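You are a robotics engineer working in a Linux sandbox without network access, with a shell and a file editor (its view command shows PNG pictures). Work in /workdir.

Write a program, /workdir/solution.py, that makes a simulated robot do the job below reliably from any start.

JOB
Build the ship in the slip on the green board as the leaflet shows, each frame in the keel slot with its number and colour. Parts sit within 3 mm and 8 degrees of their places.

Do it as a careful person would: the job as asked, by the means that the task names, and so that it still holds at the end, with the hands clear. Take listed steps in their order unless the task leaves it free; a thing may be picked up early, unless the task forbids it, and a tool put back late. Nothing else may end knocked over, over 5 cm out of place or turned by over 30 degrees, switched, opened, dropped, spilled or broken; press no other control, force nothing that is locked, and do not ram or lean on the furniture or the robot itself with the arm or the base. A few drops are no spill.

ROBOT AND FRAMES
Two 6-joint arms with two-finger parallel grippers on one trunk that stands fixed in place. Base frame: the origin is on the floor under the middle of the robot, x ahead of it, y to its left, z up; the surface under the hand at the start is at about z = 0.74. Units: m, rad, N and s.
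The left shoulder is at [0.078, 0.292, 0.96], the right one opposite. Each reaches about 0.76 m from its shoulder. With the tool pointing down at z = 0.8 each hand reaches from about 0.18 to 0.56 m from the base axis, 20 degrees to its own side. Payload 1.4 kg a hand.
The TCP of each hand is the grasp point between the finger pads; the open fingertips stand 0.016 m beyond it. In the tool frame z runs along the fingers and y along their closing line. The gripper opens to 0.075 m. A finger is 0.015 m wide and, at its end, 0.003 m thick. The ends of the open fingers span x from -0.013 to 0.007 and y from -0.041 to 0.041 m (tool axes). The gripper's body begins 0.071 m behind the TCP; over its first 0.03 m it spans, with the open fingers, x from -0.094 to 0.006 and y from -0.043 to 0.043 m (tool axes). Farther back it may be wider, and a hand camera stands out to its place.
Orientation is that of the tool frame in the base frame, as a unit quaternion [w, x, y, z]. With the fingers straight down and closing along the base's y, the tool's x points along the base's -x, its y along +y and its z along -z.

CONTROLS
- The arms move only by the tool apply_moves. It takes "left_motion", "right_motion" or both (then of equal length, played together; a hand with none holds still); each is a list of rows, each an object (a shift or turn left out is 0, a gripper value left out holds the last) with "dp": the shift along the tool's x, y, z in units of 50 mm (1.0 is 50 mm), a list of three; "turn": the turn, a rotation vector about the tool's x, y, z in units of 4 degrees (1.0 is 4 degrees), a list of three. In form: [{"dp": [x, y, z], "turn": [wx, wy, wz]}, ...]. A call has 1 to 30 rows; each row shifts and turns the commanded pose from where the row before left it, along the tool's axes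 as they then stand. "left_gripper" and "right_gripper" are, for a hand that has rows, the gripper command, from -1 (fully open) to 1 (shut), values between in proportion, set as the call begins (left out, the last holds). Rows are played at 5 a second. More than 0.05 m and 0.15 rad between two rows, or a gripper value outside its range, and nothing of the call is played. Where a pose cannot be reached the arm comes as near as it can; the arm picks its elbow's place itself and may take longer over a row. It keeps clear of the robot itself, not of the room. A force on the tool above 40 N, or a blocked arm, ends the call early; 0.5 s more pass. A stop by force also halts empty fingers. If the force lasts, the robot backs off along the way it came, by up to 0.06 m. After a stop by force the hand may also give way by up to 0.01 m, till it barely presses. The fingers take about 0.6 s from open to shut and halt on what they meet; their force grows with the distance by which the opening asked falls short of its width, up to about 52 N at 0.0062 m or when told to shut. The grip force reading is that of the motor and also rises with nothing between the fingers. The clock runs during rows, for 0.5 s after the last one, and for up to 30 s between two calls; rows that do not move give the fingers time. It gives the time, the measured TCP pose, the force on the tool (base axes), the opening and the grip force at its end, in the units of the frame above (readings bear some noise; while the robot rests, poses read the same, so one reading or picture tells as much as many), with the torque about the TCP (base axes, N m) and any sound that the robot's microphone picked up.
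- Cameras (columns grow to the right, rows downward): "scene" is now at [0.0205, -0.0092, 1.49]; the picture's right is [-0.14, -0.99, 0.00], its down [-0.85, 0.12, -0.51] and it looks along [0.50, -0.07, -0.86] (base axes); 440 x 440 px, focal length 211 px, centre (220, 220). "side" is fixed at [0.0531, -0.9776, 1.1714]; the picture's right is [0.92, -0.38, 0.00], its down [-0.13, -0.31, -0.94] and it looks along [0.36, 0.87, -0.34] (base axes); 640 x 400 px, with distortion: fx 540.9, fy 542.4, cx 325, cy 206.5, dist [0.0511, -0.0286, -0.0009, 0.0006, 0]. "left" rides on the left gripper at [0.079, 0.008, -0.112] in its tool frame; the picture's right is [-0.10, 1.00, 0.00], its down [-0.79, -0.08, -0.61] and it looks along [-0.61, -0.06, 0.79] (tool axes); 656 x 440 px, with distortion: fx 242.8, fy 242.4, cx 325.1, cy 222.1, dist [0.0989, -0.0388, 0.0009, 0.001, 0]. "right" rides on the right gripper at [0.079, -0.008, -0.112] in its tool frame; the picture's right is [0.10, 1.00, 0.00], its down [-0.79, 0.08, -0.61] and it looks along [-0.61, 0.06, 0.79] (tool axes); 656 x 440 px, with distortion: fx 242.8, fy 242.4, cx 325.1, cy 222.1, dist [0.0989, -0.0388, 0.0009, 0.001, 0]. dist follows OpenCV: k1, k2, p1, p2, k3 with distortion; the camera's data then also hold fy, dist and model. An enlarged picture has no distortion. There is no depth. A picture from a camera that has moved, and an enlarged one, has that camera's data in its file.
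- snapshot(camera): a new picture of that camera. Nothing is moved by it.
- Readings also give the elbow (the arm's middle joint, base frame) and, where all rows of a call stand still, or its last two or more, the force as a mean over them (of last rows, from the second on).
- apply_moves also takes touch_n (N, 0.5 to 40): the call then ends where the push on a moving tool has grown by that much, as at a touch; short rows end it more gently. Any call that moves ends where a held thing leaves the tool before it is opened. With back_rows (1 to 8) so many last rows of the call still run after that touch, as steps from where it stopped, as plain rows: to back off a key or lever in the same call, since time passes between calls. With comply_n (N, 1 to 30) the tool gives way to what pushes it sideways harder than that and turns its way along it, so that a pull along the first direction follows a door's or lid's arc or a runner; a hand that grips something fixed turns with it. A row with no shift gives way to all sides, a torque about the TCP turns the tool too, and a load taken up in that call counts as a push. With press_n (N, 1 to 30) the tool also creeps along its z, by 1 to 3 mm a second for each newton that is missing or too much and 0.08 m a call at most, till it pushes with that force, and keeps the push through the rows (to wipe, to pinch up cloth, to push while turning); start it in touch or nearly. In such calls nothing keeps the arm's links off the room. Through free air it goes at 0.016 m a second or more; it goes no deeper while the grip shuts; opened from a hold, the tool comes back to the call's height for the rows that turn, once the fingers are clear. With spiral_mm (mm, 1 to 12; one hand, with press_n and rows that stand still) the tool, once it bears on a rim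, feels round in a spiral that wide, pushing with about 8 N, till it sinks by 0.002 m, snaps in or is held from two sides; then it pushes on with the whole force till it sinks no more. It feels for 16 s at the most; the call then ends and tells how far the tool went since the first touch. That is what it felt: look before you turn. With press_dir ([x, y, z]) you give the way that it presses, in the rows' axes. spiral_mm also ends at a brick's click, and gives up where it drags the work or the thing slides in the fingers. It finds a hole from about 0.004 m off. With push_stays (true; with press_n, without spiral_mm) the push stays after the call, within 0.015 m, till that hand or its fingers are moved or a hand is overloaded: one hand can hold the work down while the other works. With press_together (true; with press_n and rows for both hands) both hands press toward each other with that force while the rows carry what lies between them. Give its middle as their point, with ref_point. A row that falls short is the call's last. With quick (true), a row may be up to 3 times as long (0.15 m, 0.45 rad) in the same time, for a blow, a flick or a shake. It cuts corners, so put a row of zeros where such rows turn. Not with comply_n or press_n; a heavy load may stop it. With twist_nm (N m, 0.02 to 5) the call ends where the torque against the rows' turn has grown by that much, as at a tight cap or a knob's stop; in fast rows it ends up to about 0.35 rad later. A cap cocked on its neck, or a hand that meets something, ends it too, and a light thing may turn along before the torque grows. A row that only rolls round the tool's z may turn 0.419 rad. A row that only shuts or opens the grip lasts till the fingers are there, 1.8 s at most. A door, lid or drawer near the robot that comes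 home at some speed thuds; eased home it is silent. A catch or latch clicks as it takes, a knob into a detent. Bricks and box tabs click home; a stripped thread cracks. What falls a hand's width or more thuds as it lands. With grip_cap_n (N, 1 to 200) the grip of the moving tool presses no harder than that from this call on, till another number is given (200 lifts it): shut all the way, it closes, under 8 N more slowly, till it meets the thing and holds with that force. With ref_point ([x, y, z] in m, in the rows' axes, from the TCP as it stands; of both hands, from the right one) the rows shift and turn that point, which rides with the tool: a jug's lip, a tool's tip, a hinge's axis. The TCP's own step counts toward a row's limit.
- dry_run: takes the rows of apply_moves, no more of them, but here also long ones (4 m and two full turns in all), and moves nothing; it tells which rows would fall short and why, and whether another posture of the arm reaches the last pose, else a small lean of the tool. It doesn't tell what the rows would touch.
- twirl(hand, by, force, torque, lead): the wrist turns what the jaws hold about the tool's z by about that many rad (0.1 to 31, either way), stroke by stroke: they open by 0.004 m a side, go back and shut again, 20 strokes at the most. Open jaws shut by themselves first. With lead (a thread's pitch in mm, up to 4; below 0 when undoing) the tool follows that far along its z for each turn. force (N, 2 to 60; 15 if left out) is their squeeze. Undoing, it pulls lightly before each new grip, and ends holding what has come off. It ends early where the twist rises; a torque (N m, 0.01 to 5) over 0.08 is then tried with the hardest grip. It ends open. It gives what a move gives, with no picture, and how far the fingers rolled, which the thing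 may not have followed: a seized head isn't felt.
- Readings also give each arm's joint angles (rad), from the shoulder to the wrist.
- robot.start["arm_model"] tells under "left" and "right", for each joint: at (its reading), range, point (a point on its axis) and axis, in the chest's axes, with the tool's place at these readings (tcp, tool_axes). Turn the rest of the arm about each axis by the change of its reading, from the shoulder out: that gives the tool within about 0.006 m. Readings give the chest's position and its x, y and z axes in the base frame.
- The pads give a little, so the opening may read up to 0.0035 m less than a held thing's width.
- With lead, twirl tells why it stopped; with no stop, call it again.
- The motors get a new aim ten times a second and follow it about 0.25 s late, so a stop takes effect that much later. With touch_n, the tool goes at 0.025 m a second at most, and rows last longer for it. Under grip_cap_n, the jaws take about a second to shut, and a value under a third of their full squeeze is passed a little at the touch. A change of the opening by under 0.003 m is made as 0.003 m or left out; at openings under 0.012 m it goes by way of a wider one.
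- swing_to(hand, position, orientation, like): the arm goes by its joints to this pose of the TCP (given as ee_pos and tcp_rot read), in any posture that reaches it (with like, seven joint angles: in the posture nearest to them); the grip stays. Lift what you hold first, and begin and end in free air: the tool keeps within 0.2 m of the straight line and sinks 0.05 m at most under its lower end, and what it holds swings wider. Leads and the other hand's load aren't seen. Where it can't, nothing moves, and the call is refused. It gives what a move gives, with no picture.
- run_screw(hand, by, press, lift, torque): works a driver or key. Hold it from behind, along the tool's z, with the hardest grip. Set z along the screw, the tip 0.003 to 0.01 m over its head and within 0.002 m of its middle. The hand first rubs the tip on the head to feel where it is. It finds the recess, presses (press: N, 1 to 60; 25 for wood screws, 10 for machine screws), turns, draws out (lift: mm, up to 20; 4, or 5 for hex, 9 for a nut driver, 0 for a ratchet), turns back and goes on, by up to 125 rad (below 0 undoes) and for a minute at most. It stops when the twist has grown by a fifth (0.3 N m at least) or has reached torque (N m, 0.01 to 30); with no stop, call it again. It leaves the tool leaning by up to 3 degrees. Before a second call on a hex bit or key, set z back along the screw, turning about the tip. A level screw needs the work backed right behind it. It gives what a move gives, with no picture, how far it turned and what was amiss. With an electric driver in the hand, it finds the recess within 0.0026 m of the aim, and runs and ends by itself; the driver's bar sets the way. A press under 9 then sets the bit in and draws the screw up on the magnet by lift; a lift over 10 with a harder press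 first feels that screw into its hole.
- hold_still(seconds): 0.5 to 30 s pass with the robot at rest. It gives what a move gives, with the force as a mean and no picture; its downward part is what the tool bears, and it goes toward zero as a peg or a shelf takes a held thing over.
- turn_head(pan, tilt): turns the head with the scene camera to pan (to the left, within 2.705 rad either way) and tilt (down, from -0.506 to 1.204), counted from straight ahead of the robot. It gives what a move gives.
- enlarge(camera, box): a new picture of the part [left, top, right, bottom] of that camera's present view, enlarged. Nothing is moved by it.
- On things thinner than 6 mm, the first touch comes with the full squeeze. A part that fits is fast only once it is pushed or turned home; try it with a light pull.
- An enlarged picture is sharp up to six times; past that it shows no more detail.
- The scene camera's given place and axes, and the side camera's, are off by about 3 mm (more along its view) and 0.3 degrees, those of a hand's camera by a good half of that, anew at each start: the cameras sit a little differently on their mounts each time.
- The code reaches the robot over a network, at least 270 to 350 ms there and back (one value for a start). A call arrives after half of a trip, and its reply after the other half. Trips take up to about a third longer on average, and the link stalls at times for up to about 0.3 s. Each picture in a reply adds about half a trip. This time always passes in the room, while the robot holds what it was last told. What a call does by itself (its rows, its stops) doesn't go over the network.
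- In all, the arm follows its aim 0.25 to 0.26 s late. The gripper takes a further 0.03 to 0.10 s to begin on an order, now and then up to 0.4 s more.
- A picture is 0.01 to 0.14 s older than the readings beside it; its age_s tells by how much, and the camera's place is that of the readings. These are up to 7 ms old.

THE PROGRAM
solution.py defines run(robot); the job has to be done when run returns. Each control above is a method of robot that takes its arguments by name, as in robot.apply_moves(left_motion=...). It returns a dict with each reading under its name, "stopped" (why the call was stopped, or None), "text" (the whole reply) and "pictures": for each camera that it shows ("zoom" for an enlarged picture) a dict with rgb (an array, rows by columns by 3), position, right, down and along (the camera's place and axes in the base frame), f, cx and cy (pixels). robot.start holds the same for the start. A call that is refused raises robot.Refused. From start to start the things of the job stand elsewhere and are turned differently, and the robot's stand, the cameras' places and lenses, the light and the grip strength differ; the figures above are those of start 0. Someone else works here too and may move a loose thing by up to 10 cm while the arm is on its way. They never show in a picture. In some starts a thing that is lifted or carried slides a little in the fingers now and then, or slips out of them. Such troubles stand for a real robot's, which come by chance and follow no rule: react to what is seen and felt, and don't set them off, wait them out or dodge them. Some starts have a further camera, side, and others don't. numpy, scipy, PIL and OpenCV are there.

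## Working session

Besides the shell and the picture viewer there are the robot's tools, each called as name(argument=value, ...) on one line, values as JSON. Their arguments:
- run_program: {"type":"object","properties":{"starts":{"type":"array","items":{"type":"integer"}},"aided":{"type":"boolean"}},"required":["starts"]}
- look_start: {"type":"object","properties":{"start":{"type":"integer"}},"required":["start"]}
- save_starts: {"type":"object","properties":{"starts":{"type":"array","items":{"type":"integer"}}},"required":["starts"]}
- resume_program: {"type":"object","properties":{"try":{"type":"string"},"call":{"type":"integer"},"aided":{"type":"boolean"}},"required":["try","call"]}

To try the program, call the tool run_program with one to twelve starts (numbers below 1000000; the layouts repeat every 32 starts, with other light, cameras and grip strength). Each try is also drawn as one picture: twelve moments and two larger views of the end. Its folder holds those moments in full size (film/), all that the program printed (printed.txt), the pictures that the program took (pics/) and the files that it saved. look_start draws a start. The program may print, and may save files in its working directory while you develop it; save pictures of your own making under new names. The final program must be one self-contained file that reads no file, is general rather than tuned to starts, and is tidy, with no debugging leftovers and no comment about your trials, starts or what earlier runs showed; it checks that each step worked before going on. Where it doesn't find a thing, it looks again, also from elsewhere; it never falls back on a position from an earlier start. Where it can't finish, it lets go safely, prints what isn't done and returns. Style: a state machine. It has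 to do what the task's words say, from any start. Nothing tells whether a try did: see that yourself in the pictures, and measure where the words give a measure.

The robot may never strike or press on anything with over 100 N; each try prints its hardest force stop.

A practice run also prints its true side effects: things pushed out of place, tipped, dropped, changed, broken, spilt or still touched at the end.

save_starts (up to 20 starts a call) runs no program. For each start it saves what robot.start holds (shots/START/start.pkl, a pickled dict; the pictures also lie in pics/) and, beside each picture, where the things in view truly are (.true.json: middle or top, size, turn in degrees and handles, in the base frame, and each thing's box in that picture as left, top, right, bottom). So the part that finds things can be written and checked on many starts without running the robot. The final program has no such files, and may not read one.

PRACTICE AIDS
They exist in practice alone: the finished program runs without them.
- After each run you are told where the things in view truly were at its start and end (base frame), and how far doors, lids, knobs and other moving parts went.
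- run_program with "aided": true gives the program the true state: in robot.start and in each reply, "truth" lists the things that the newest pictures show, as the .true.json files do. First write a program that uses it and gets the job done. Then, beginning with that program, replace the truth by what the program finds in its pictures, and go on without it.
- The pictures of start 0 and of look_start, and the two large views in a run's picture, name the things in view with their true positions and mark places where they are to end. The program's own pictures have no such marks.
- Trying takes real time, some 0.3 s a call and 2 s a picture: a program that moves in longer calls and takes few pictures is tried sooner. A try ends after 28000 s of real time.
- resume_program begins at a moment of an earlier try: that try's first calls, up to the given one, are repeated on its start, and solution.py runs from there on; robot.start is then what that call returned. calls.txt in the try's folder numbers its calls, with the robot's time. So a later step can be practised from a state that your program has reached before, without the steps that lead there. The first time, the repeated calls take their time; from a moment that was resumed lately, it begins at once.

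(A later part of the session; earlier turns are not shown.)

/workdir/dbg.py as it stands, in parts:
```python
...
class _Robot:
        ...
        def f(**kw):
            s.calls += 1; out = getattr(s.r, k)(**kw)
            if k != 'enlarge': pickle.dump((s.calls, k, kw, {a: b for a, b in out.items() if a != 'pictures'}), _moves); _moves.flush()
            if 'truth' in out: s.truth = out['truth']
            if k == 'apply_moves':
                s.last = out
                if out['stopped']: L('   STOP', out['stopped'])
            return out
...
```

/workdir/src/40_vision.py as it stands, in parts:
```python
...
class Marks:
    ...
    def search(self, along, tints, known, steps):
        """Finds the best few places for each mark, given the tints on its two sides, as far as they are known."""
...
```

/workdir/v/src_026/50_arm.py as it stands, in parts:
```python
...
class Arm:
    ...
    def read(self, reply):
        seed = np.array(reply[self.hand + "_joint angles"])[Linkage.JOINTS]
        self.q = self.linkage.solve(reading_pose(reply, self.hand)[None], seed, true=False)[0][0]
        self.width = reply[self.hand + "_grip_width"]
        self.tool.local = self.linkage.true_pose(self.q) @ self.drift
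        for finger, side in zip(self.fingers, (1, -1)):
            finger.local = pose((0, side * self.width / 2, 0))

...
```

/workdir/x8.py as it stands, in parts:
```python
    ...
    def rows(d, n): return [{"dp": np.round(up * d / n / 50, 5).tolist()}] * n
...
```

run_program(starts=[1,3,5,7,8,9,10,11], aided=true)

```text
start 1: the program ran to its end; ended at 2642 s after 1258 calls; force stops 0; side effects: none; picture: runs/027_start1/film.png
truly, at the start (base frame, m): plywood keel middle [0.38, -0.046, 0.783], turned -90.0 degrees; number one frame middle [0.42, 0.319, 0.773], turned -90.0 degrees; number two frame middle [0.56, 0.273, 0.773], turned -90.0 degrees; number three frame middle [0.42, 0.227, 0.773], turned -90.0 degrees; number four frame middle [0.56, 0.365, 0.773], turned -90.0 degrees; number five frame middle [0.42, 0.365, 0.773], turned -90.0 degrees; number six frame middle [0.56, 0.227, 0.773], turned -90.0 degrees; number seven frame middle [0.42, 0.273, 0.773], turned -90.0 degrees; number eight frame middle [0.56, 0.319, 0.773], turned -90.0 degrees; number nine frame middle [0.56, 0.181, 0.773], turned -90.0 degrees; aft deck middle [0.648, -0.351, 0.755], turned -29.0 degrees; fore deck middle [0.48, -0.348, 0.755], turned -90.0 degrees; white deckhouse middle [0.401, -0.276, 0.759], turned -112.0 degrees; cargo grating middle [0.307, -0.467, 0.754], turned 12.0 degrees; brass capstan middle [0.41, -0.442, 0.756], turned 111.0 degrees; water cask middle [0.35, -0.181, 0.755], turned -113.0 degrees
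truly, at the end (base frame, m): plywood keel middle [0.523, -0.052, 0.797], turned -90.0 degrees; number one frame middle [0.524, 0.084, 0.803], turned -90.0 degrees; number two frame middle [0.524, 0.054, 0.803], turned -90.0 degrees; number three frame middle [0.524, 0.024, 0.803], turned -90.0 degrees; number four frame middle [0.523, -0.006, 0.803], turned -90.0 degrees; number five frame middle [0.523, -0.036, 0.803], turned -90.0 degrees; number six frame middle [0.523, -0.066, 0.803], turned -90.0 degrees; number seven frame middle [0.523, -0.096, 0.803], turned -90.0 degrees; number eight frame middle [0.523, -0.126, 0.803], turned -90.0 degrees; number nine frame middle [0.523, -0.156, 0.803], turned -90.0 degrees; aft deck middle [0.523, 0.043, 0.831], turned -90.0 degrees; fore deck middle [0.523, -0.113, 0.831], turned -90.0 degrees; white deckhouse middle [0.524, 0.05, 0.839], turned -90.0 degrees; cargo grating middle [0.523, -0.083, 0.835], turned 0.0 degrees; brass capstan middle [0.522, -0.148, 0.836], turned 148.0 degrees; water cask middle [0.548, -0.01, 0.835], turned -152.0 degrees
work_in: the frame 1 does not go in
work_in: the frame 1 does not go in
work_in: the frame 6 does not go in
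work_in: the frame 6 does not go in
work_in: the frame 6 does not go in
work_in: the frame 6 does not go in
The ship is built.

start 3: the program ran to its end; ended at 1826 s after 879 calls; force stops 0; side effects: none; picture: runs/027_start3/film.png
truly, at the start (base frame, m): plywood keel middle [0.38, -0.096, 0.783], turned -90.0 degrees; number one frame middle [0.42, 0.269, 0.773], turned -90.0 degrees; number two frame middle [0.56, 0.223, 0.773], turned -90.0 degrees; number three frame middle [0.42, 0.177, 0.773], turned -90.0 degrees; number four frame middle [0.56, 0.315, 0.773], turned -90.0 degrees; number five frame middle [0.42, 0.315, 0.773], turned -90.0 degrees; number six frame middle [0.56, 0.177, 0.773], turned -90.0 degrees; number seven frame middle [0.42, 0.223, 0.773], turned -90.0 degrees; number eight frame middle [0.56, 0.269, 0.773], turned -90.0 degrees; number nine frame middle [0.56, 0.131, 0.773], turned -90.0 degrees; aft deck middle [0.611, -0.4, 0.755], turned 81.0 degrees; fore deck middle [0.48, -0.398, 0.755], turned -90.0 degrees; white deckhouse middle [0.416, -0.23, 0.759], turned 94.0 degrees; cargo grating middle [0.406, -0.406, 0.755], turned 29.0 degrees; brass capstan middle [0.526, -0.505, 0.756], turned 159.0 degrees; water cask middle [0.454, -0.296, 0.755], turned -151.0 degrees
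truly, at the end (base frame, m): plywood keel middle [0.443, 0.206, 0.777], turned -71.0 degrees; number one frame middle [0.403, 0.336, 0.788], turned -71.0 degrees; number two frame middle [0.413, 0.308, 0.787], turned -71.0 degrees; number three frame middle [0.423, 0.28, 0.785], turned -68.0 degrees; number four frame middle [0.446, 0.256, 0.788], turned -72.0 degrees; number five frame middle [0.454, 0.227, 0.788], turned -72.0 degrees; number six frame middle [0.459, 0.197, 0.784], turned -71.0 degrees; number seven frame middle [0.41, 0.171, 0.777], turned -114.0 degrees; number eight frame middle [0.56, 0.269, 0.773], turned -90.0 degrees; number nine frame middle [0.56, 0.131, 0.773], turned -90.0 degrees; aft deck middle [0.611, -0.4, 0.755], turned 81.0 degrees; fore deck middle [0.48, -0.398, 0.755], turned -90.0 degrees; white deckhouse middle [0.416, -0.23, 0.759], turned 94.0 degrees; cargo grating middle [0.406, -0.406, 0.755], turned 29.0 degrees; brass capstan middle [0.526, -0.505, 0.756], turned 159.0 degrees; water cask middle [0.454, -0.296, 0.755], turned -151.0 degrees
work_in: the frame 1 does not go in
work_in: the frame 1 does not go in
work_in: the frame 1 does not go in
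work_in: the frame 1 does not go in
work_in: the frame 5 does not go in
work_in: the frame 7 does not go in
work_in: the left camera does not make out the board
carry: the left camera does not make out the board
carry: the left camera does not make out the board
carry: the left camera does not make out the board
carry: the left camera does not make out the board
carry: the left camera does not make out the board
carry: the left camera does not make out the board
Not done: frame 7, frame 8, frame 9, aft deck, fore deck, deckhouse, grating, far cask, near cask, capstan, aft mast, fore mast

start 5: the program ran to its end; ended at 1131 s after 539 calls; force stops 0; side effects: none; picture: runs/027_start5/film.png
truly, at the start (base frame, m): plywood keel middle [0.33, -0.146, 0.783], turned -90.0 degrees; number one frame middle [0.37, 0.219, 0.773], turned -90.0 degrees; number two frame middle [0.51, 0.173, 0.773], turned -90.0 degrees; number three frame middle [0.37, 0.127, 0.773], turned -90.0 degrees; number four frame middle [0.51, 0.265, 0.773], turned -90.0 degrees; number five frame middle [0.37, 0.265, 0.773], turned -90.0 degrees; number six frame middle [0.51, 0.127, 0.773], turned -90.0 degrees; number seven frame middle [0.37, 0.173, 0.773], turned -90.0 degrees; number eight frame middle [0.51, 0.219, 0.773], turned -90.0 degrees; number nine frame middle [0.51, 0.081, 0.773], turned -90.0 degrees; aft deck middle [0.596, -0.482, 0.755], turned 51.0 degrees; fore deck middle [0.453, -0.472, 0.755], turned 89.0 degrees; white deckhouse middle [0.284, -0.239, 0.759], turned -32.0 degrees; cargo grating middle [0.277, -0.541, 0.755], turned -154.0 degrees; brass capstan middle [0.428, -0.326, 0.756], turned -176.0 degrees; water cask middle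 [0.578, 0.069, 0.755], turned -146.0 degrees
truly, at the end (base frame, m): plywood keel middle [0.473, -0.152, 0.797], turned -91.0 degrees; number one frame middle [0.331, -0.043, 0.773], turned 180.0 degrees; number two frame middle [0.51, 0.173, 0.773], turned -90.0 degrees; number three frame middle [0.37, 0.127, 0.773], turned -90.0 degrees; number four frame middle [0.51, 0.265, 0.773], turned -90.0 degrees; number five frame middle [0.37, 0.265, 0.773], turned -90.0 degrees; number six frame middle [0.51, 0.127, 0.773], turned -90.0 degrees; number seven frame middle [0.37, 0.173, 0.773], turned -90.0 degrees; number eight frame middle [0.51, 0.219, 0.773], turned -90.0 degrees; number nine frame middle [0.51, 0.081, 0.773], turned -90.0 degrees; aft deck middle [0.596, -0.482, 0.755], turned 51.0 degrees; fore deck middle [0.453, -0.472, 0.755], turned 89.0 degrees; white deckhouse middle [0.284, -0.239, 0.759], turned -32.0 degrees; cargo grating middle [0.277, -0.541, 0.755], turned -154.0 degrees; brass capstan middle [0.428, -0.326, 0.756], turned -176.0 degrees; water cask middle [0.578, 0.069, 0.755], turned -146.0 degrees
work_in: the frame 1 does not go in
work_in: the frame 1 does not go in
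work_in: the frame 1 does not go in
work_in: the frame 1 does not go in
work_in: the frame 1 does not go in
Not done: frame 1, frame 2, frame 3, frame 4, frame 5, frame 6, frame 7, frame 8, frame 9, aft deck, fore deck, deckhouse, grating, far cask, near cask, capstan, aft mast, fore mast

start 7: the program ran to its end; ended at 269 s after 111 calls; force stops 0; side effects: none; picture: runs/027_start7/film.png
truly, at the start (base frame, m): plywood keel middle [0.23, -0.096, 0.783], turned -90.0 degrees; number one frame middle [0.27, 0.269, 0.773], turned -90.0 degrees; number two frame middle [0.41, 0.223, 0.773], turned -90.0 degrees; number three frame middle [0.27, 0.177, 0.773], turned -90.0 degrees; number four frame middle [0.41, 0.315, 0.773], turned -90.0 degrees; number five frame middle [0.27, 0.315, 0.773], turned -90.0 degrees; number six frame middle [0.41, 0.177, 0.773], turned -90.0 degrees; number seven frame middle [0.27, 0.223, 0.773], turned -90.0 degrees; number eight frame middle [0.41, 0.269, 0.773], turned -90.0 degrees; number nine frame middle [0.41, 0.131, 0.773], turned -90.0 degrees; aft deck middle [0.469, -0.395, 0.755], turned 144.0 degrees; fore deck middle [0.33, -0.398, 0.755], turned -90.0 degrees; white deckhouse middle [0.167, -0.471, 0.759], turned -155.0 degrees; cargo grating middle [0.333, -0.272, 0.755], turned -97.0 degrees; brass capstan middle [0.418, -0.268, 0.756], turned -173.0 degrees; water cask middle [0.315, 0.118, 0.755], turned -32.0 degrees
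truly, at the end (base frame, m): plywood keel middle [0.301, -0.094, 0.764], turned -93.0 degrees; number one frame middle [0.27, 0.269, 0.773], turned -90.0 degrees; number two frame middle [0.41, 0.223, 0.773], turned -90.0 degrees; number three frame middle [0.27, 0.177, 0.773], turned -90.0 degrees; number four frame middle [0.41, 0.315, 0.773], turned -90.0 degrees; number five frame middle [0.27, 0.315, 0.773], turned -90.0 degrees; number six frame middle [0.41, 0.177, 0.773], turned -90.0 degrees; number seven frame middle [0.27, 0.223, 0.773], turned -90.0 degrees; number eight frame middle [0.41, 0.269, 0.773], turned -90.0 degrees; number nine frame middle [0.41, 0.131, 0.773], turned -90.0 degrees; aft deck middle [0.469, -0.395, 0.755], turned 144.0 degrees; fore deck middle [0.33, -0.398, 0.755], turned -90.0 degrees; white deckhouse middle [0.167, -0.471, 0.759], turned -155.0 degrees; cargo grating middle [0.333, -0.272, 0.755], turned -97.0 degrees; brass capstan middle [0.299, -0.202, 0.756], turned 132.0 degrees; water cask middle [0.315, 0.118, 0.755], turned -32.0 degrees
carry: the right arm was stopped: stopped in row 5 (right hand): the held thing left the tool; the commanded pose is now the measured one
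choose: no grip brings the keel to its place
choose: no grip brings the keel to its place
choose: no grip brings the keel to its place
Not done: keel, frame 1, frame 2, frame 3, frame 4, frame 5, frame 6, frame 7, frame 8, frame 9, aft deck, fore deck, deckhouse, grating, far cask, near cask, capstan, aft mast, fore mast

start 8: the program ran to its end; ended at 1951 s after 876 calls; force stops 0; side effects: none; picture: runs/027_start8/film.png
truly, at the start (base frame, m): plywood keel middle [0.28, -0.146, 0.783], turned -90.0 degrees; number one frame middle [0.32, 0.219, 0.773], turned -90.0 degrees; number two frame middle [0.46, 0.173, 0.773], turned -90.0 degrees; number three frame middle [0.32, 0.127, 0.773], turned -90.0 degrees; number four frame middle [0.46, 0.265, 0.773], turned -90.0 degrees; number five frame middle [0.32, 0.265, 0.773], turned -90.0 degrees; number six frame middle [0.46, 0.127, 0.773], turned -90.0 degrees; number seven frame middle [0.32, 0.173, 0.773], turned -90.0 degrees; number eight frame middle [0.46, 0.219, 0.773], turned -90.0 degrees; number nine frame middle [0.46, 0.081, 0.773], turned -90.0 degrees; aft deck middle [0.492, -0.524, 0.755], turned -105.0 degrees; fore deck middle [0.362, -0.477, 0.755], turned 94.0 degrees; white deckhouse middle [0.217, -0.298, 0.759], turned -151.0 degrees; cargo grating middle [0.24, -0.442, 0.755], turned 149.0 degrees; brass capstan middle [0.232, -0.577, 0.751], turned 91.0 degrees; water cask middle [0.558, 0.125, 0.75], turned 121.0 degrees
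truly, at the end (base frame, m): plywood keel middle [0.424, -0.152, 0.797], turned -90.0 degrees; number one frame middle [0.423, -0.016, 0.803], turned -90.0 degrees; number two frame middle [0.423, -0.046, 0.803], turned -90.0 degrees; number three frame middle [0.424, -0.076, 0.803], turned -90.0 degrees; number four frame middle [0.424, -0.106, 0.803], turned -90.0 degrees; number five frame middle [0.424, -0.136, 0.803], turned -90.0 degrees; number six frame middle [0.423, -0.166, 0.803], turned -89.0 degrees; number seven frame middle [0.424, -0.196, 0.803], turned -90.0 degrees; number eight frame middle [0.424, -0.226, 0.803], turned -90.0 degrees; number nine frame middle [0.424, -0.256, 0.803], turned -90.0 degrees; aft deck middle [0.423, -0.057, 0.831], turned -90.0 degrees; fore deck middle [0.362, -0.477, 0.755], turned 94.0 degrees; white deckhouse middle [0.217, -0.298, 0.759], turned -151.0 degrees; cargo grating middle [0.24, -0.442, 0.755], turned 149.0 degrees; brass capstan middle [0.232, -0.577, 0.751], turned 91.0 degrees; water cask middle [0.558, 0.125, 0.75], turned 121.0 degrees
work_in: the frame 5 does not go in
work_in: the frame 5 does not go in
work_in: the frame 6 does not go in
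work_in: the frame 6 does not go in
choose: no grip brings the fore deck to its place
choose: no grip brings the fore deck to its place
choose: no grip brings the fore deck to its place
choose: no grip brings the fore deck to its place
choose: no grip brings the fore deck to its place
Not done: fore deck, deckhouse, grating, far cask, near cask, capstan, aft mast, fore mast

start 9: the program ran to its end; ended at 1627 s after 785 calls; force stops 0; side effects: none; picture: runs/027_start9/film.png
truly, at the start (base frame, m): plywood keel middle [0.28, -0.196, 0.783], turned -90.0 degrees; number one frame middle [0.32, 0.169, 0.773], turned -90.0 degrees; number two frame middle [0.46, 0.123, 0.773], turned -90.0 degrees; number three frame middle [0.32, 0.077, 0.773], turned -90.0 degrees; number four frame middle [0.46, 0.215, 0.773], turned -90.0 degrees; number five frame middle [0.32, 0.215, 0.773], turned -90.0 degrees; number six frame middle [0.46, 0.077, 0.773], turned -90.0 degrees; number seven frame middle [0.32, 0.123, 0.773], turned -90.0 degrees; number eight frame middle [0.46, 0.169, 0.773], turned -90.0 degrees; number nine frame middle [0.46, 0.031, 0.773], turned -90.0 degrees; aft deck middle [0.507, -0.592, 0.755], turned 41.0 degrees; fore deck middle [0.348, -0.561, 0.755], turned 82.0 degrees; white deckhouse middle [0.218, -0.203, 0.759], turned -70.0 degrees; cargo grating middle [0.345, -0.391, 0.755], turned 173.0 degrees; brass capstan middle [0.227, -0.535, 0.756], turned 148.0 degrees; water cask middle [0.25, -0.34, 0.755], turned -69.0 degrees
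truly, at the end (base frame, m): plywood keel middle [0.422, -0.201, 0.797], turned -90.0 degrees; number one frame middle [0.421, -0.065, 0.803], turned -90.0 degrees; number two frame middle [0.421, -0.095, 0.803], turned -90.0 degrees; number three frame middle [0.421, -0.125, 0.803], turned -90.0 degrees; number four frame middle [0.421, -0.155, 0.803], turned -90.0 degrees; number five frame middle [0.281, -0.261, 0.773], turned 0.0 degrees; number six frame middle [0.46, 0.077, 0.773], turned -90.0 degrees; number seven frame middle [0.32, 0.123, 0.773], turned -90.0 degrees; number eight frame middle [0.46, 0.169, 0.773], turned -90.0 degrees; number nine frame middle [0.46, 0.031, 0.773], turned -90.0 degrees; aft deck middle [0.507, -0.592, 0.755], turned 41.0 degrees; fore deck middle [0.348, -0.561, 0.755], turned 82.0 degrees; white deckhouse middle [0.218, -0.203, 0.759], turned -70.0 degrees; cargo grating middle [0.345, -0.391, 0.755], turned 173.0 degrees; brass capstan middle [0.227, -0.535, 0.756], turned 148.0 degrees; water cask middle [0.25, -0.34, 0.755], turned -68.0 degrees
work_in: the frame 2 does not go in
work_in: the frame 5 does not go in
work_in: the frame 5 does not go in
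work_in: the frame 5 does not go in
work_in: the frame 5 does not go in
work_in: the frame 5 does not go in
Not done: frame 5, frame 6, frame 7, frame 8, frame 9, aft deck, fore deck, deckhouse, grating, far cask, near cask, capstan, aft mast, fore mast

start 10: the program ran to its end; ended at 883 s after 454 calls; force stops 0; side effects: none; picture: runs/027_start10/film.png
truly, at the start (base frame, m): plywood keel middle [0.33, 0.004, 0.783], turned -90.0 degrees; number one frame middle [0.37, 0.369, 0.773], turned -90.0 degrees; number two frame middle [0.51, 0.323, 0.773], turned -90.0 degrees; number three frame middle [0.37, 0.277, 0.773], turned -90.0 degrees; number four frame middle [0.51, 0.415, 0.773], turned -90.0 degrees; number five frame middle [0.37, 0.415, 0.773], turned -90.0 degrees; number six frame middle [0.51, 0.277, 0.773], turned -90.0 degrees; number seven frame middle [0.37, 0.323, 0.773], turned -90.0 degrees; number eight frame middle [0.51, 0.369, 0.773], turned -90.0 degrees; number nine frame middle [0.51, 0.231, 0.773], turned -90.0 degrees; aft deck middle [0.613, -0.374, 0.754], turned 124.0 degrees; fore deck middle [0.356, -0.412, 0.755], turned 83.0 degrees; white deckhouse middle [0.267, -0.285, 0.759], turned -28.0 degrees; cargo grating middle [0.46, -0.421, 0.754], turned 69.0 degrees; brass capstan middle [0.604, -0.247, 0.751], turned 144.0 degrees; water cask middle [0.372, 0.039, 0.755], turned -178.0 degrees
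truly, at the end (base frame, m): plywood keel middle [0.476, -0.002, 0.797], turned -91.0 degrees; number one frame middle [0.332, -0.06, 0.773], turned 179.0 degrees; number two frame middle [0.511, 0.323, 0.773], turned -90.0 degrees; number three frame middle [0.371, 0.277, 0.773], turned -90.0 degrees; number four frame middle [0.511, 0.415, 0.773], turned -90.0 degrees; number five frame middle [0.371, 0.415, 0.773], turned -90.0 degrees; number six frame middle [0.511, 0.277, 0.773], turned -90.0 degrees; number seven frame middle [0.371, 0.323, 0.773], turned -90.0 degrees; number eight frame middle [0.511, 0.369, 0.773], turned -90.0 degrees; number nine frame middle [0.511, 0.231, 0.773], turned -90.0 degrees; aft deck middle [0.614, -0.374, 0.754], turned 123.0 degrees; fore deck middle [0.356, -0.413, 0.755], turned 83.0 degrees; white deckhouse middle [0.267, -0.285, 0.759], turned -28.0 degrees; cargo grating middle [0.46, -0.422, 0.754], turned 69.0 degrees; brass capstan middle [0.605, -0.247, 0.751], turned 144.0 degrees; water cask middle [0.373, 0.039, 0.755], turned -178.0 degrees
work_in: the frame 1 does not go in
work_in: the frame 1 does not go in
work_in: the frame 1 does not go in
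work_in: the frame 1 does not go in
carry: the left camera does not make out the board
Not done: frame 1, frame 2, frame 3, frame 4, frame 5, frame 6, frame 7, frame 8, frame 9, aft deck, fore deck, deckhouse, grating, far cask, near cask, capstan, aft mast, fore mast

start 11: the program ran to its end; ended at 1119 s after 528 calls; force stops 0; side effects: none; picture: runs/027_start11/film.png
truly, at the start (base frame, m): plywood keel middle [0.38, -0.096, 0.783], turned -90.0 degrees; number one frame middle [0.42, 0.269, 0.773], turned -90.0 degrees; number two frame middle [0.56, 0.223, 0.773], turned -90.0 degrees; number three frame middle [0.42, 0.177, 0.773], turned -90.0 degrees; number four frame middle [0.56, 0.315, 0.773], turned -90.0 degrees; number five frame middle [0.42, 0.315, 0.773], turned -90.0 degrees; number six frame middle [0.56, 0.177, 0.773], turned -90.0 degrees; number seven frame middle [0.42, 0.223, 0.773], turned -90.0 degrees; number eight frame middle [0.56, 0.269, 0.773], turned -90.0 degrees; number nine frame middle [0.56, 0.131, 0.773], turned -90.0 degrees; aft deck middle [0.617, -0.437, 0.755], turned 64.0 degrees; fore deck middle [0.48, -0.398, 0.755], turned -90.0 degrees; white deckhouse middle [0.337, -0.35, 0.759], turned -136.0 degrees; cargo grating middle [0.39, -0.453, 0.755], turned -15.0 degrees; brass capstan middle [0.301, -0.468, 0.751], turned -106.0 degrees; water cask middle [0.637, -0.07, 0.755], turned 61.0 degrees
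truly, at the end (base frame, m): plywood keel middle [0.453, -0.094, 0.757], turned -89.0 degrees; number one frame middle [0.416, 0.269, 0.773], turned -91.0 degrees; number two frame middle [0.56, 0.223, 0.773], turned -90.0 degrees; number three frame middle [0.42, 0.177, 0.773], turned -90.0 degrees; number four frame middle [0.56, 0.315, 0.773], turned -90.0 degrees; number five frame middle [0.42, 0.315, 0.773], turned -90.0 degrees; number six frame middle [0.56, 0.177, 0.773], turned -90.0 degrees; number seven frame middle [0.42, 0.223, 0.773], turned -90.0 degrees; number eight frame middle [0.56, 0.269, 0.773], turned -90.0 degrees; number nine frame middle [0.56, 0.131, 0.773], turned -90.0 degrees; aft deck middle [0.617, -0.437, 0.755], turned 64.0 degrees; fore deck middle [0.48, -0.398, 0.755], turned -90.0 degrees; white deckhouse middle [0.337, -0.35, 0.759], turned -136.0 degrees; cargo grating middle [0.39, -0.453, 0.755], turned -15.0 degrees; brass capstan middle [0.301, -0.468, 0.751], turned -106.0 degrees; water cask middle [0.637, -0.07, 0.755], turned 61.0 degrees
work_in: the frame 1 does not go in
work_in: the frame 1 does not go in
work_in: the frame 1 does not go in
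work_in: the frame 1 does not go in
work_in: the left camera does not make out the board
Not done: frame 1, frame 2, frame 3, frame 4, frame 5, frame 6, frame 7, frame 8, frame 9, aft deck, fore deck, deckhouse, grating, far cask, near cask, capstan, aft mast, fore mast
```

```bash
cd /workdir; tail -3 v/mem.log; sort -k2 -n v/mem.log | tail -1; ./sm.py 027 | cut -c1-900; ./lg 027_start5 | awk '/approach frame 1/{p=1} p' | cut -c1-230 | head -50
```

```text
23:34:33 453 3531 0.11
23:35:33 446 3537 0.11
23:36:34 343 3640 0.04
21:57:30 1414 2570 2.90
027_start1 t=2636 !missing ['aft deck 1.11']  keel@20R:2111 f1@57L:319 !('the frame 1 does not go in') 319 !('the frame 1 does not go in') 211 f1@238L:3112 f2@265L:2121 f3@290L:3112 f4@317L:2131 f5@345L:3112 f6@372L:4199 !('the frame 6 does not go in') 219 !('the frame 6 does not go in') 341 f6@562L:319 !('the frame 6 does not go in') 219211 f6@741L:2292 f7@828L:2132 f8@857L:2121 f9@882L~:31 f9@905R:2111 aft_deck@932R~:31 aft_deck@958R:3251 fore_deck@1005R:291 deckhouse@1076R:311 grating@1099R:451 far_cask@1132R:411 near_cask@1159R:311 capstan@1183R:31 aft_mast@1204R:511 fore_mast@1231R:411
027_start3 t=1822 keel@22R:4111 f1@65L:319 !('the frame 1 does not go in') 219 !('the frame 1 does not go in') 211 f1@245L:319 !('the frame 1 does not go in') 219311 f1@426L:3112 f2@453L:3121 f3@480L:4141 f4@513L:2131 f5@541L:419 !('the frame 5 does not go in') 3191 f6@684L:2191 f7@742L:31199 !('the frame 7 does not go in') 2114 !('the left camera does not make out the board')  !('the left camera does not make out the board')  !('the left camera does not make out the board') 
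027_start5 t=1123 keel@20R:4111 f1@63L:419 !('the frame 1 does not go in') 3119 !('the frame 1 does not go in') 411 f1@251L:319 !('the frame 1 does not go in') 319421 f1@439L:219211
027_start7 t=265 !missing ['deckhouse 0.00']  capstan@22R~:21 keel@42R: !STOP stopped in row 5 (right hand): the held thing left the tool; the   !('the right arm was stopped: stopped in row 5 (right hand): the held t  <seek@55> <survey@55> !missing ['keel 0.00', 'deckhouse 0.00']  !('no grip brings the keel to its place')  !('no grip brings the keel to its place')  !('no grip brings the keel to its place') 
027_start8 t=1945 !missing ['near cask 1.14']  keel@20R:4112 f1@65L:4111 f2@93L:3151 f3@126L:3111 f4@151L:3191 f5@218L~:211 f5@240R:219 !('the frame 5 does not go in') 319 !('the frame 5 does not go in') 239 f5@460R:3111 f6@486R:219 !('the frame 6 does not go in') 319 !('the frame 6 does not go in') 271 f6@678R:2111 f7@701R:3148 f8@747L~:311 f8@771R:3121 f9@798R:3121 aft_deck@826R:3131 !('no grip brings the fore deck to its place')  !('no grip brings the fore deck to its place')  !('no grip brings the fore deck to its place') 
027_start9 t=1620 !missing ['aft deck 1.18']  keel@22R:2211 f1@62L:4119 f2@146L:319 !('the frame 2 does not go in') 3113 f3@257R:3111 f4@284L:3195 f5@342L~:211 f5@364R:2139 !('the frame 5 does not go in') 219 !('the frame 5 does not go in') 439 !('the frame 5 does not go in') 219229231
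027_start10 t=875 !missing ['aft deck 1.10', 'fore deck 1.13']  keel@22L:3112 f1@58L:31791129 !('the frame 1 does not go in') 3119 !('the frame 1 does not go in') 211 f1@239L:419 !('the frame 1 does not go in') 319311 f1@426L: !('the left camera does not make out the board') 311
027_start11 t=1114 !missing ['near cask 1.17']  keel@20R:2112 f1@60L:419 !('the frame 1 does not go in') 219 !('the frame 1 does not go in') 211 f1@242L:319 !('the frame 1 does not go in') 319311 f1@425L:3198 !('the left camera does not make out the board') 311
[63 t=126 real=263 cpu=27] approach frame 1
 f020 v2 tool[-0.6 -2.5 0.3][0.8 0.1 0.2] st 0.80/1236 | frame 1 0.65/92 [0.4 -0.2 0.1][0.1 -0. -0.2]
[66 t=130 real=271 cpu=27] grasp frame 1
 f021 v1 tool[-0.3 -0.1 0.][0.1 0.1 -0.1] st 0.86/353 | frame 1 0.66/80 [-0. -0.3 0.][-0.4 -0.2 -0.]
 f022 v1 tool[0.9 -0.6 -0.3][0.1 0. 0.1] st 0.87/391 | frame 1 0.64/42 [-0. 0.4 0.1][0.6 -0.1 0.1]
 f023 v1 tool[0. -0. -0.][-0. -0. -0.] st 0.87/397 | frame 1 0.74/37 [5. 0.2 -1.6][0.7 -0.6 0.5]
[72 t=145 real=293 cpu=28] carry frame 1
 f024 v2 tool[-1.1 2.1 0.1][-0.2 0.1 0.3] st 0.76/1470 | keel 0.74/244 [0.1 -0.6 0.2][-0. 0.2 0.] | frame 1 0.75/31 [0. 0. -0.1][-0.1 0.1 0.1]
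 f025 v1 tool[-0.1 -0.2 0.1][-0.1 0. -0.] st 0.79/605 | keel 0.75/239 [0.1 -0.7 0.2][0. 0.3 -0.] | frame 1 0.74/31 [0.2 0.1 -0.3][0.1 0.2 0.1]
[75 t=149 real=306 cpu=29] line_up frame 1
 f026 v1 tool[0.3 -0.4 -0.6][0.1 -0.1 0.1] st 0.78/579 | keel 0.77/251 [0.2 -0.5 0.2][0. 0.2 0.] | frame 1 0.72/30 [0.1 -0.1 -0.1][0. 0.1 -0.]
 gate 50 f026 [-1.1 -1.6 52.9] r[-0.2 -0.1 -0.2] aim [-0.8 0.6] d [0.1 0.8 -1.7] F [0.8 -0.6 0.6] w 4.1
 f027 v1 tool[0.8 -0.8 -0.4][0.2 -0.1 0.2] st 0.79/573 | keel 0.78/250 [0.2 -0.5 0.2][0. 0.3 0.] | frame 1 0.67/32 [0.1 0. -0.][0. -0. -0.1]
 gate 50 f027 [-1.7 -0.4 50.9] r[-0.1 -0.3 0.] aim [-0.8 0.6] d [-0. 0.2 -0.5] F [0.8 0.6 0.9] w 4.1
 f028 v1 tool[-0.3 0. -0.2][-0.2 0.1 -0.1] st 0.78/576 | keel 0.74/246 [0.2 -0.6 0.1][0. 0.3 -0.] | frame 1 0.80/30 [-0.1 -0.1 -0.1][-0.1 0.2 -0.]
 gate 50 f028 [-2. 1.4 49.6] r[0.1 0.3 0.1] aim [-0.8 0.6] d [0.7 -0.5 0.4] F [-1. 0.4 0.5] w 4.1
[81 t=164 real=335 cpu=30] work_in frame 1
 gate 50 f028 [-2. 1.4 49.6] r[0.1 0.3 0.1] aim [-0.8 0.6] d [0.7 -0.5 0.4] F [-1. 0.4 0.5] w 4.1
 f029 v1 tool[-0. 0.1 0.1][0.1 0.1 0.] st 0.81/534 | keel 0.77/241 [0.1 -0.1 0.2][0. 0.4 0.] | frame 1 0.58/25 [-0.3 -0.1 -0.3][0. 0.5 -0.2]
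 gate 34 f029 [-0.5 -0.1 34.9] r[-0.1 0.3 0.] aim [-0.8 0.6] d [-0.5 0.3 -1.1] F [1.3 -1.2 0.8] w 4.1
 f030 v1 tool[-1. 0.7 0.1][-0.1 0. 0.] st 0.78/462 | keel 0.71/226 [0.1 -0. 0.2][0. 1.5 -0.] | frame 1 0.61/26 [-0. -0.1 -0.1][-0. 0.1 -0.]
 gate 17 f030 [1.1 -0.1 20.3] r[-0.1 -1.7 0.1] aim [-0.8 0.6] d [-1.3 1.3 -2.6] F [0.1 0.2 1.7] w 4.1
 f031 v1 tool[0.2 -0.3 -0.1][-0.1 -0.2 -0.1] st 0.76/463 | keel 0.71/226 [0.1 0. 0.2][0. 1.9 -0.] | frame 1 0.63/26 [0. -0. 0.][0.1 -0.1 -0.1]
 gate 17 f031 [1.2 -0.1 20.3] r[-0.3 -1.8 0.] aim [-0.8 0.6] d [-3. 1.4 -4.3] F [-0.9 1.2 1.2] w 4.1
 f032 v1 tool[-0. -0.2 -0.2][0. 0.1 0.] st 0.79/464 | keel 0.76/218 [0.2 -0. 0.2][0. 0.9 -0.] | frame 1 0.59/21 [-0.1 -0. -0.1][0. 0.1 -0.1]
 gate 17 f032 [-1. -0. 20.3] r[-0. 0.9 -0.1] aim [-1.3 0.7] d [0.1 0.5 -3.] F [-0.1 0.7 2.] w 4.1
 f033 v1 tool[-0.1 0.5 0.6][-0. 0. -0.1] st 0.77/461 | keel 0.71/219 [0.1 -0.1 0.2][0. 1.9 -0.] | frame 1 0.58/21 [-0. -0. 0.][0.1 -0. -0.2]
 gate 17 f033 [-0.7 -0.2 20.3] r[-0.7 -1.4 -0.2] aim [-1.3 0.7] d [-2. 1.9 -5.2] F [1.2 -0.8 3.5] w 4.1
 f034 v1 tool[-0.7 1. -0.1][0.1 -0.1 -0.1] st 0.78/469 | keel 0.71/231 [0.2 -0.3 0.2][0. 0.9 -0.] | frame 1 0.56/28 [0.2 0.1 0.1][0.1 -0.2 -0.1]
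 gate 17 f034 [0.7 -0. 20.4] r[-0. 0.2 -0.] aim [-0.8 0.7] d [0.2 2. -2.6] F [-2.6 3.3 2.4] w 4.1
 f035 v1 tool[0.1 0.1 0.3][0.1 -0. 0.] st 0.77/473 | keel 0.72/220 [0.1 -0.3 0.2][0. 2.2 -0.] | frame 1 0.58/28 [0.2 -0.1 -0.1][-0. -0. -0.]
 gate 17 f035 [0.7 -0.2 20.2] r[-0.5 -1.5 0.1] aim [-0.8 0.7] d [-3.5 2. -5.] F [0.3 -0.1 4.2] w 4.1
 f036 v1 tool[1. -1.4 -0.4][-0. 0.1 0.1] st 0.78/468 | keel 0.73/216 [0.2 -0.5 0.2][0. 0.4 -0.] | frame 1 0.64/20 [-0.2 -0. -0.1][0.1 0.2 -0.2]
 gate 17 f036 [-1. -0. 20.2] r[0.3 1.8 -0.2] aim [-1.1 0.8] d [-0.4 -0.1 -3.2] F [1.1 -0.5 0.4] w 4.1
 f037 v1 tool[-0.3 0.8 0.4][0. -0.1 -0.] st 0.78/467 | keel 0.71/221 [0.1 -0.6 0.2][0. 2. -0.] | frame 1 0.66/22 [0.1 -0. 0.1][0.1 -0.1 -0.1]
 gate 17 f037 [-0.5 -0.2 20.3] r[-0.7 -2. -0.1] aim [-1.1 0.8] d [-2.4 2.4 -5.1] F [2.5 -4.9 2.2] w 4.1
 f038 v1 tool[0.1 -0.5 -0.6][-0.1 0.1 0.] st 0.78/463 | keel 0.74/222 [0.2 -0.6 0.2][0. 0.4 -0.] | frame 1 0.61/26 [0.2 0.1 0.1][0.1 -0.2 -0.2]
 gate 17 f038 [0.8 0. 20.3] r[0.3 1.3 -0.3] aim [-0.9 0.9] d [-0.9 0.5 -2.7] F [0.6 -0.6 2.2] w 4.1
 f039 v1 tool[-0.6 0.4 0.5][0.1 -0. -0.] st 0.76/468 | keel 0.71/227 [0.1 -0.6 0.2][0. 1.8 -0.] | frame 1 0.67/26 [0.1 -0.1 0.1][0. -0.2 -0.1]
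 gate 17 f039 [0.9 -0.3 20.3] r[-0.7 -1.8 -0.] aim [-0.9 0.9] d [-3.2 2.2 -4.8] F [1.6 -2.3 1.] w 4.1
 f040 v1 tool[0.6 -0.6 -0.5][0. -0.1 0.] st 0.79/470 | keel 0.76/221 [0.2 -0.6 0.2][0. 1.1 -0.] | frame 1 0.56/23 [0. -0. 0.][0.1 -0.1 -0.1]
 gate 17 f040 [-0.9 0.1 20.3] r[0.2 0.6 -0.1] aim [-1.4 1.3] d [-0.9 0.8 -3.] F [0. -0.9 2.5] w 4.1
 f041 v1 tool[-0.6 1.6 1.1][-0.1 0.1 -0.2] st 0.78/469 | keel 0.73/221 [0.1 -0.7 0.2][0. 2.1 -0.] | frame 1 0.60/21 [0.2 -0. 0.1][0. -0.3 -0.1]
 gate 17 f041 [-0.5 -0.1 20.4] r[-0.6 -1.6 -0.1] aim [-1.4 1.3] d [-1.4 3.9 -5.5] F [3.4 -3. 2.1] w 4.1
 f042 v1 tool[0.8 -1.6 -1.][0. 0. 0.3] st 0.77/471 | keel 0.72/225 [0.2 -0.5 0.2][0. 0.7 -0.] | frame 1 0.61/22 [0.1 0. 0.1][0.1 -0.2 -0.1]
 gate 17 f042 [-1.1 -0. 20.3] r[0.3 1.5 -0.1] aim [-0.4 1.4] d [-0.1 -0.1 -2.7] F [-0.2 -1.1 1.2] w 4.1
 f043 v1 tool[-0.4 0.3 0.2][-0. -0. -0.1] st 0.77/456 | keel 0.71/219 [0.1 -0.6 0.2][0. 2. -0.] | frame 1 0.61/23 [0.1 -0. 0.1][0. -0.2 -0.1]
 gate 17 f043 [-0.9 -0.3 20.3] r[-0.7 -1.5 -0.3] aim [-0.4 1.4] d [-1.1 2.4 -4.8] F [0. -0.8 3.8] w 4.1
 f044 v1 tool[0.1 -0.1 -0.2][-0. -0. 0.] st 0.79/466 | keel 0.75/216 [0.1 0.2 0.2][0. 2. -0.] | frame 1 0.61/21 [-0.1 -0.1 -0.1][0. 0.2 -0.1]
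 gate 17 f044 [-0.4 -0.1 20.1] r[-0.2 0.1 0.2] aim [-1.2 2.] d [-1.1 1.2 -3.] F [-0.5 -0.9 2.2] w 4.1
```

```bash
cd /workdir && cat > t34.py <<'EOF'
import re,glob,sys,numpy as np
for d in sorted(glob.glob(f'runs/{sys.argv[1]}*/log.txt')):
    L=open(d).read().split('\n'); st=None; rows=[]; out=[]
    for l in L:
        m=re.match(r'\[(\d+).*\] (\w+) ?(.*)',l)
        if m:
            if st and st[1] in('grasp','carry') and len(rows)>=2:
                a,b=rows[-2:]
                out.append(f"{st[2].replace('frame ','f')}/{st[1][0]}{b[0]} {a[1]}>{b[1]}"+(f" {b[2]}{b[3]}" if np.abs(b[2]).max()>1.5 or np.abs(b[3]).max()>2 else ''))
            st=m.groups(); rows=[]; continue
        m=re.match(r'\s+f(\d+) v',l)
        if m and st:
            mm=re.search(r'\| '+st[2]+r' ([\d.]+/\d+) \[(.*?)\]\[(.*?)\][^|]*$',l)
            if mm: rows.append((m[1],mm[1],np.array(mm[2].split(),float),np.array(mm[3].split(),float)))
    print(d,len(out)); print('   '+'; '.join(re.sub(' +',' ',o) for o in out if '[' in o))
EOF
python3 t34.py 027; ./lg 027_start7 | cut -c1-200 | sed -n 10,60p
```

```text
runs/027_start1/log.txt 54
   f1/g021 0.66/35>0.74/32 [ 4.1 0.2 -0.8][ 0.8 -0.5 0.6]; f1/g111 0.66/31>0.67/30 [ 4.4 0.4 -0.6][ 0.9 -0.9 0.4]; f2/g124 0.72/49>0.65/41 [ 5.5 -0.7 -1.6][-0.4 -0.5 -0.3]; f2/c126 0.73/43>0.72/38 [ 4.1 -0.3 -1.3][0.1 0.6 0.3]; f3/g136 0.77/57>0.79/54 [ 2.7 -0.2 -1. ][ 0.1 -0.2 -0. ]; f5/g162 0.76/57>0.76/64 [-6.5 0.4 1.5][ 0.1 0.7 -0.2]; f5/c164 0.76/41>0.76/38 [-5.9 0.6 1.1][ 0.3 0.7 -0.1]; f6/g175 0.82/47>0.82/50 [-3.2 0. 0.5][-0.1 -0.4 -0.2]; f6/g269 0.81/49>0.84/52 [-2.7 0. 0.3][-0.2 0.1 -0.3]; f6/g358 0.89/49>0.88/50 [-1.9 0.1 0.4][-0. -0.2 -0.2]; f7/g401 0.87/36>0.84/41 [-2.5 0.1 0.2][ 0.2 -0.1 -0.1]; f8/g415 0.84/27>0.86/29 [-1.6 0.5 -0.3][0.1 0.6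 0.9]; f8/c417 0.77/25>0.80/25 [-2.3 -0.1 -0.8][-0.2 0.9 -0.2]; aft deck/g449 0.83/325>0.83/323 [-1.3 -0.9 0.3][-0.2 0.1 2.5]; capstan/g551 0.51/97>0.39/121 [-1.5 -1.9 0.7][-11.9 10.5 -0. ]
runs/027_start10/log.txt 12
   f1/g020 0.71/41>0.79/35 [ 4.9 -0. -1.4][ 0.9 -0.6 0.9]; f1/g110 0.68/29>0.75/25 [ 2.2 0.1 -0.5][ 1. -0.2 0.5]
runs/027_start11/log.txt 13
   f1/g022 0.60/36>0.73/27 [ 5.9 0.3 -0.7][ 1. -0.7 0.8]; f1/g112 0.64/32>0.72/28 [ 3.2 0.3 -0.3][1.2 0.4 0.7]; f1/g205 0.64/34>0.82/26 [ 3.6 0.2 -0.8][0.9 0.6 0.6]; f1/c253 0.73/25>0.73/27 [-1.8 2.1 0.5][2.4 1.4 0.2]
runs/027_start3/log.txt 26
   f1/g023 0.63/40>0.70/29 [ 5. -0.1 -1.3][ 0.5 -0.2 0.3]; f1/c025 0.74/29>0.73/27 [-2.5 0.1 0.8][-0.2 0.9 -0.1]; f1/g113 0.62/32>0.73/25 [ 4.1 0.4 -0.9][ 1.1 -0.5 0.7]; f1/g203 0.58/32>0.71/29 [ 3.6 0.2 -0.5][ 0.9 -0.4 0.7]; f1/c205 0.72/30>0.78/30 [-2. -0.3 0.2][-0.6 0.7 -0.5]; f2/g218 0.69/50>0.62/44 [ 5.2 -0. -2.2][ 0.6 -0.6 0.4]; f2/c220 0.70/47>0.70/37 [-3.8 0.6 1.3][ 0.4 0.6 -0. ]; f3/g231 0.69/54>0.73/54 [ 3.5 -0.1 -0.7][ 0.2 -0.3 0.2]; f3/c233 0.71/46>0.77/43 [ 1.8 -0.2 -0.2][-0.1 0.8 0. ]; f4/g247 0.76/56>0.73/58 [-2.8 0.2 0.5][0.3 0.3 0.1]; f5/g260 0.78/51>0.82/53 [-5.5 0.2 1. ][ 0.1 0.5 -0. ]; f5/c262 0.68/39>0.65/40 [-2.6 0. 2.8][-0.4 -2.8 -0.1]; f6/g331 0.87/45>0.81/45 [-2.6 1.1 0.9][-0.4 -1.3 1.7]; f6/c333 0.73/36>0.76/39 [-2.4 0. 2.2][-0.4 -2.7 -0.1]; f7/g359 0.83/35>0.87/34 [-1.7 0.6 -0.2][ 0.1 -0.2 1.1]; f7/c361 0.64/28>0.75/29 [-3.2 1.1 -1.7][0.2 2.6 1.5]; f7/c401 0.63/26>0.76/27 [ 2.9 -0.3 3.1][-1. -3.5 0.6]
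runs/027_start5/log.txt 13
   f1/g023 0.64/42>0.74/37 [ 5. 0.2 -1.6][ 0.7 -0.6 0.5]; f1/g116 0.61/31>0.73/28 [ 4.3 0.3 -1. ][ 1. -0.3 0.6]
runs/027_start7/log.txt 3
   
runs/027_start8/log.txt 34
   f1/g024 0.61/96>0.60/90 [ 5. 0.2 -2.9][ 0.8 -1.6 -0.4]; f2/g038 0.67/59>0.58/48 [ 5.1 0. -2. ][ 0.2 -0.2 0.5]; f2/c040 0.70/50>0.71/43 [ 5.6 -0.7 -2.2][-0.5 -0.3 -0.3]; f3/g054 0.67/83>0.69/85 [ 2.8 -0.2 -1.3][ 0.1 -0.8 0.2]; f3/c056 0.54/72>0.57/67 [-2.7 0.5 1.6][ 0.3 0.4 -0. ]; f4/g068 0.80/60>0.78/61 [-1.6 0.2 0.5][0.2 0.1 0.1]; f5/g101 0.68/49>0.72/51 [-3.4 1. 2.9][ 1.1 1.2 -0.1]; f5/c103 0.74/47>0.77/46 [-3.8 0.2 2.6][-0.1 1.4 -0.2]; f5/g111 0.60/86>0.62/88 [-3.2 0. 2. ][0.1 1.2 0.3]; f5/c113 0.59/66>0.70/70 [-5.3 0.3 3.1][0.8 1.9 0.3]; f5/c152 0.69/69>0.68/66 [-2.3 0.6 1.4][ 0.8 1.6 -0. ]; f5/c192 0.71/74>0.76/72 [ 1.8 0.6 -0.8][ 0.7 0.3 -0.4]; f5/g220 0.71/56>0.75/61 [-6.8 -0.2 2.3][0. 0.6 0.2]; f6/g327 0.82/57>0.82/57 [-3.6 0.1 1.4][ 0.2 -0.8 0.1]; f6/c329 0.73/46>0.77/46 [-3. -0.3 0.6][-0.1 -0.4 0.1]; f8/g362 0.70/59>0.69/60 [ 1.6 0.1 -0.5][ 0.2 -0.3 0.2]
runs/027_start9/log.txt 20
   f1/g022 0.55/97>0.55/91 [ 5.2 -1. -3.2][-0.1 -1.7 0.3]; f1/c024 0.53/91>0.50/92 [ 4.9 -0.6 -3.6][-0.4 -4.9 0.5]; f2/g075 0.67/48>0.72/38 [ 4.2 -0.1 -1.3][ 0.6 -0.4 0.5]; f2/c077 0.65/39>0.72/44 [4.1 0.2 0. ][ 0.1 -4.1 0.2]; f2/c117 0.65/45>0.70/37 [ 0.3 -0.2 -1. ][0.3 3.4 0.1]; f3/c131 0.54/80>0.56/91 [-8.6 0.3 6. ][1.1 4. 0.3]; f5/g169 0.72/51>0.74/52 [-3.9 0.4 3. ][ 0.4 1.2 -0.1]; f5/c171 0.77/44>0.75/48 [-3.9 0.6 2.7][ 0.3 1.4 -0.3]; f5/g179 0.70/87>0.72/92 [-4.1 -0.1 2.2][0.3 1.9 0.5]; f5/c181 0.66/64>0.71/64 [-5.9 0.5 3.3][1. 2. 0.3]; f5/c220 0.69/66>0.73/65 [-4.5 0.6 2.6][1. 2. 0.2]; f5/c259 0.72/75>0.71/74 [-2.1 -0.5 1.2][-0.6 1.3 0.4]; f5/c378 0.60/64>0.62/67 [-3.2 -0. 1.5][0. 2.1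 0.2]
[22 t=46 real=92 cpu=20] choose capstan
 plan capstan right cost 18.5 spot [0. 0. 17.] lean -21 to board/slip [-70. -115. 0.]
[22 t=46 real=97 cpu=23] approach capstan
 f004 v2 tool[-0.1 -3.4 -0.7][0.1 -0.1 0.] st 0.71/847 | capstan 0.92/75 [0. 0.2 -0.][0. -0. -0.]
[25 t=55 real=112 cpu=23] grasp capstan
 f005 v1 tool[0.6 -0.8 -0.7][0.2 0.1 0.1] st 0.77/322 | capstan 0.88/76 [0. -0. -0.][0. 0. 0.]
 f006 v1 tool[-0.7 0.2 1.][-0.1 -0.1 -0.1] st 0.70/360 | capstan 0.89/50 [0. -0.1 -0.2][0. 0. 0.]
 f007 v1 tool[0. -0. 0.1][-0. -0. -0.] st 0.69/365 | capstan 0.89/51 [0.3 -0.1 -0.5][0. -0.6 0.]
[31 t=69 real=133 cpu=24] carry capstan
 f008 v2 tool[-0.9 -0.7 -0.4][0.1 -0.1 0.1] st 0.74/1086 | capstan 0.75/51 [0.3 -0. -0.4][-0.1 -0.5 0.]
 f009 v1 tool[-0.1 -0. 0.2][-0. -0. -0.] st 0.78/327 | capstan 0.73/51 [0.4 -0. -0.3][-0.1 -0.8 -0.]
[34 t=75 real=147 cpu=24] line_up capstan
 f010 v1 tool[0.1 -0.8 -0.1][0.1 0.1 0.1] st 0.77/312 | capstan 0.73/52 [-0. 0. 0.][-0. -0.1 -0.]
 gate 6 f010 [-0.8 -1.2 5.6] r[-0.2 -0.2 0.3] aim [-0.9 -0.4] d [0.2 0. 0.5] F [-0.6 -0.5 -0.5] w 15.4
[36 t=80 real=156 cpu=24] work_in capstan
 gate 6 f010 [-0.8 -1.2 5.6] r[-0.2 -0.2 0.3] aim [-0.9 -0.4] d [0.2 0. 0.5] F [-0.6 -0.5 -0.5] w 15.4
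 f011 v1 tool[-0.1 0.8 -0.2][-0.1 -0. -0.2] st 0.75/299 | capstan 0.67/52 [-0. -0. 0.1][-0. -0.1 -0.]
 gate -2 f011 [-1.4 -1.2 -0.7] r[-0.1 -0.2 0.2] aim [-0.9 -0.4] d [-1.1 1. -1.2] F [-3.3 -1.4 3.2] w 15.4
[38 t=83 real=163 cpu=25] release capstan
[41 t=89 real=173 cpu=25] check capstan
 f012 v1 tool[-0.6 0.5 -0.1][-0. -0.1 -0.] st 0.77/333 | capstan 0.82/74 [-2.3 -0.2 0.][0. -0. 0.]
 TRUTH brass capstan [0.298, -0.202, 0.756] [0.745, 0.767] 132.0 0 mine [295.1 -204.1 756.]
[42 t=89 real=174 cpu=25] choose capstan
 plan keel right cost 3.1 spot [0. 0. 49.] lean 7 to board/slip [0. 0. 14.]
[42 t=89 real=176 cpu=27] approach keel
 f013 v2 tool[3.7 0.2 1.5][0.1 0.9 0.1] st 0.83/984 | keel 0.70/105 [-0.1 0.4 0.][0.2 0.1 -0.]
[45 t=95 real=187 cpu=27] grasp keel
 f014 v1 tool[-1. -0.4 -0.8][-0.1 -0.1 -0.2] st 0.77/466 | keel 0.65/119 [-0.2 0.3 0.1][0.1 0.3 -0.]
 f015 v2 tool[-0.4 0.6 0.2][-0.1 -0. -0.] st 0.79/532 | keel 0.72/98 [0.1 -0.9 0.4][-0.2 -0. -0.1] head 0.78/118
 f016 v2 tool[-0. 0. 0.][0. 0. 0.] st 0.80/528 | keel 0.72/97 [0.2 -0.9 0.5][-0.2 -0.1 -0.1] head 0.78/120
[52 t=110 real=214 cpu=29] carry keel
 STOP stopped in row 5 (right hand): the held thing left the tool; the commanded pose is now the measured one
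 EXC Trouble('the right arm was stopped: stopped in row 5 (right hand): the held thing left the tool; the commanded pose is now the measured one')
[53 t=114 real=222 cpu=29] recover keel
[55 t=118 real=228 cpu=29] seek keel
[55 t=118 real=228 cpu=29] survey keel
 missing ['keel 0.00', 'deckhouse 0.00']
[65 t=124 real=251 cpu=36] choose keel
[65 t=124 real=253 cpu=38] comb keel
 merit 0.00 [317.9 -99.3 864.6] tilt 2
[65 t=124 real=253 cpu=38] calibrate keel
 f017 v1 tool[0.3 -1. 0.1][-0.2 0.1 -0.] st 0.63/954 | cam 0.68/81 [0.7 1. 0.1][0. -0. 0.]
 f018 v1 tool[-0.4 -1. -0.5][-0.1 -0.2 0.2] st 0.78/624 | cam 0.49/82 [0. 0. -0.1][0. -0. 0.]
 f019 v1 tool[1.1 0.2 2.3][-0.3 -0.1 -0.] st 0.72/669 | cam 0.66/84 [-0. 0. -0.1][0. -0. 0.]
[71 t=151 real=280 cpu=39] choose keel
[71 t=151 real=282 cpu=41] comb keel
 f020 v2 tool[4.3 -1.2 1.3][0.3 0.2 -0.3] st 0.62/1365
 merit 0.00 [317.9 -99.3 864.6] tilt 2
[74 t=161 real=296 cpu=43] choose keel
[74 t=161 real=298 cpu=45] comb keel
 f021 v2 tool[-0.7 -1.4 -1.7][-0.1 -0. 0.4] st 0.70/889
```

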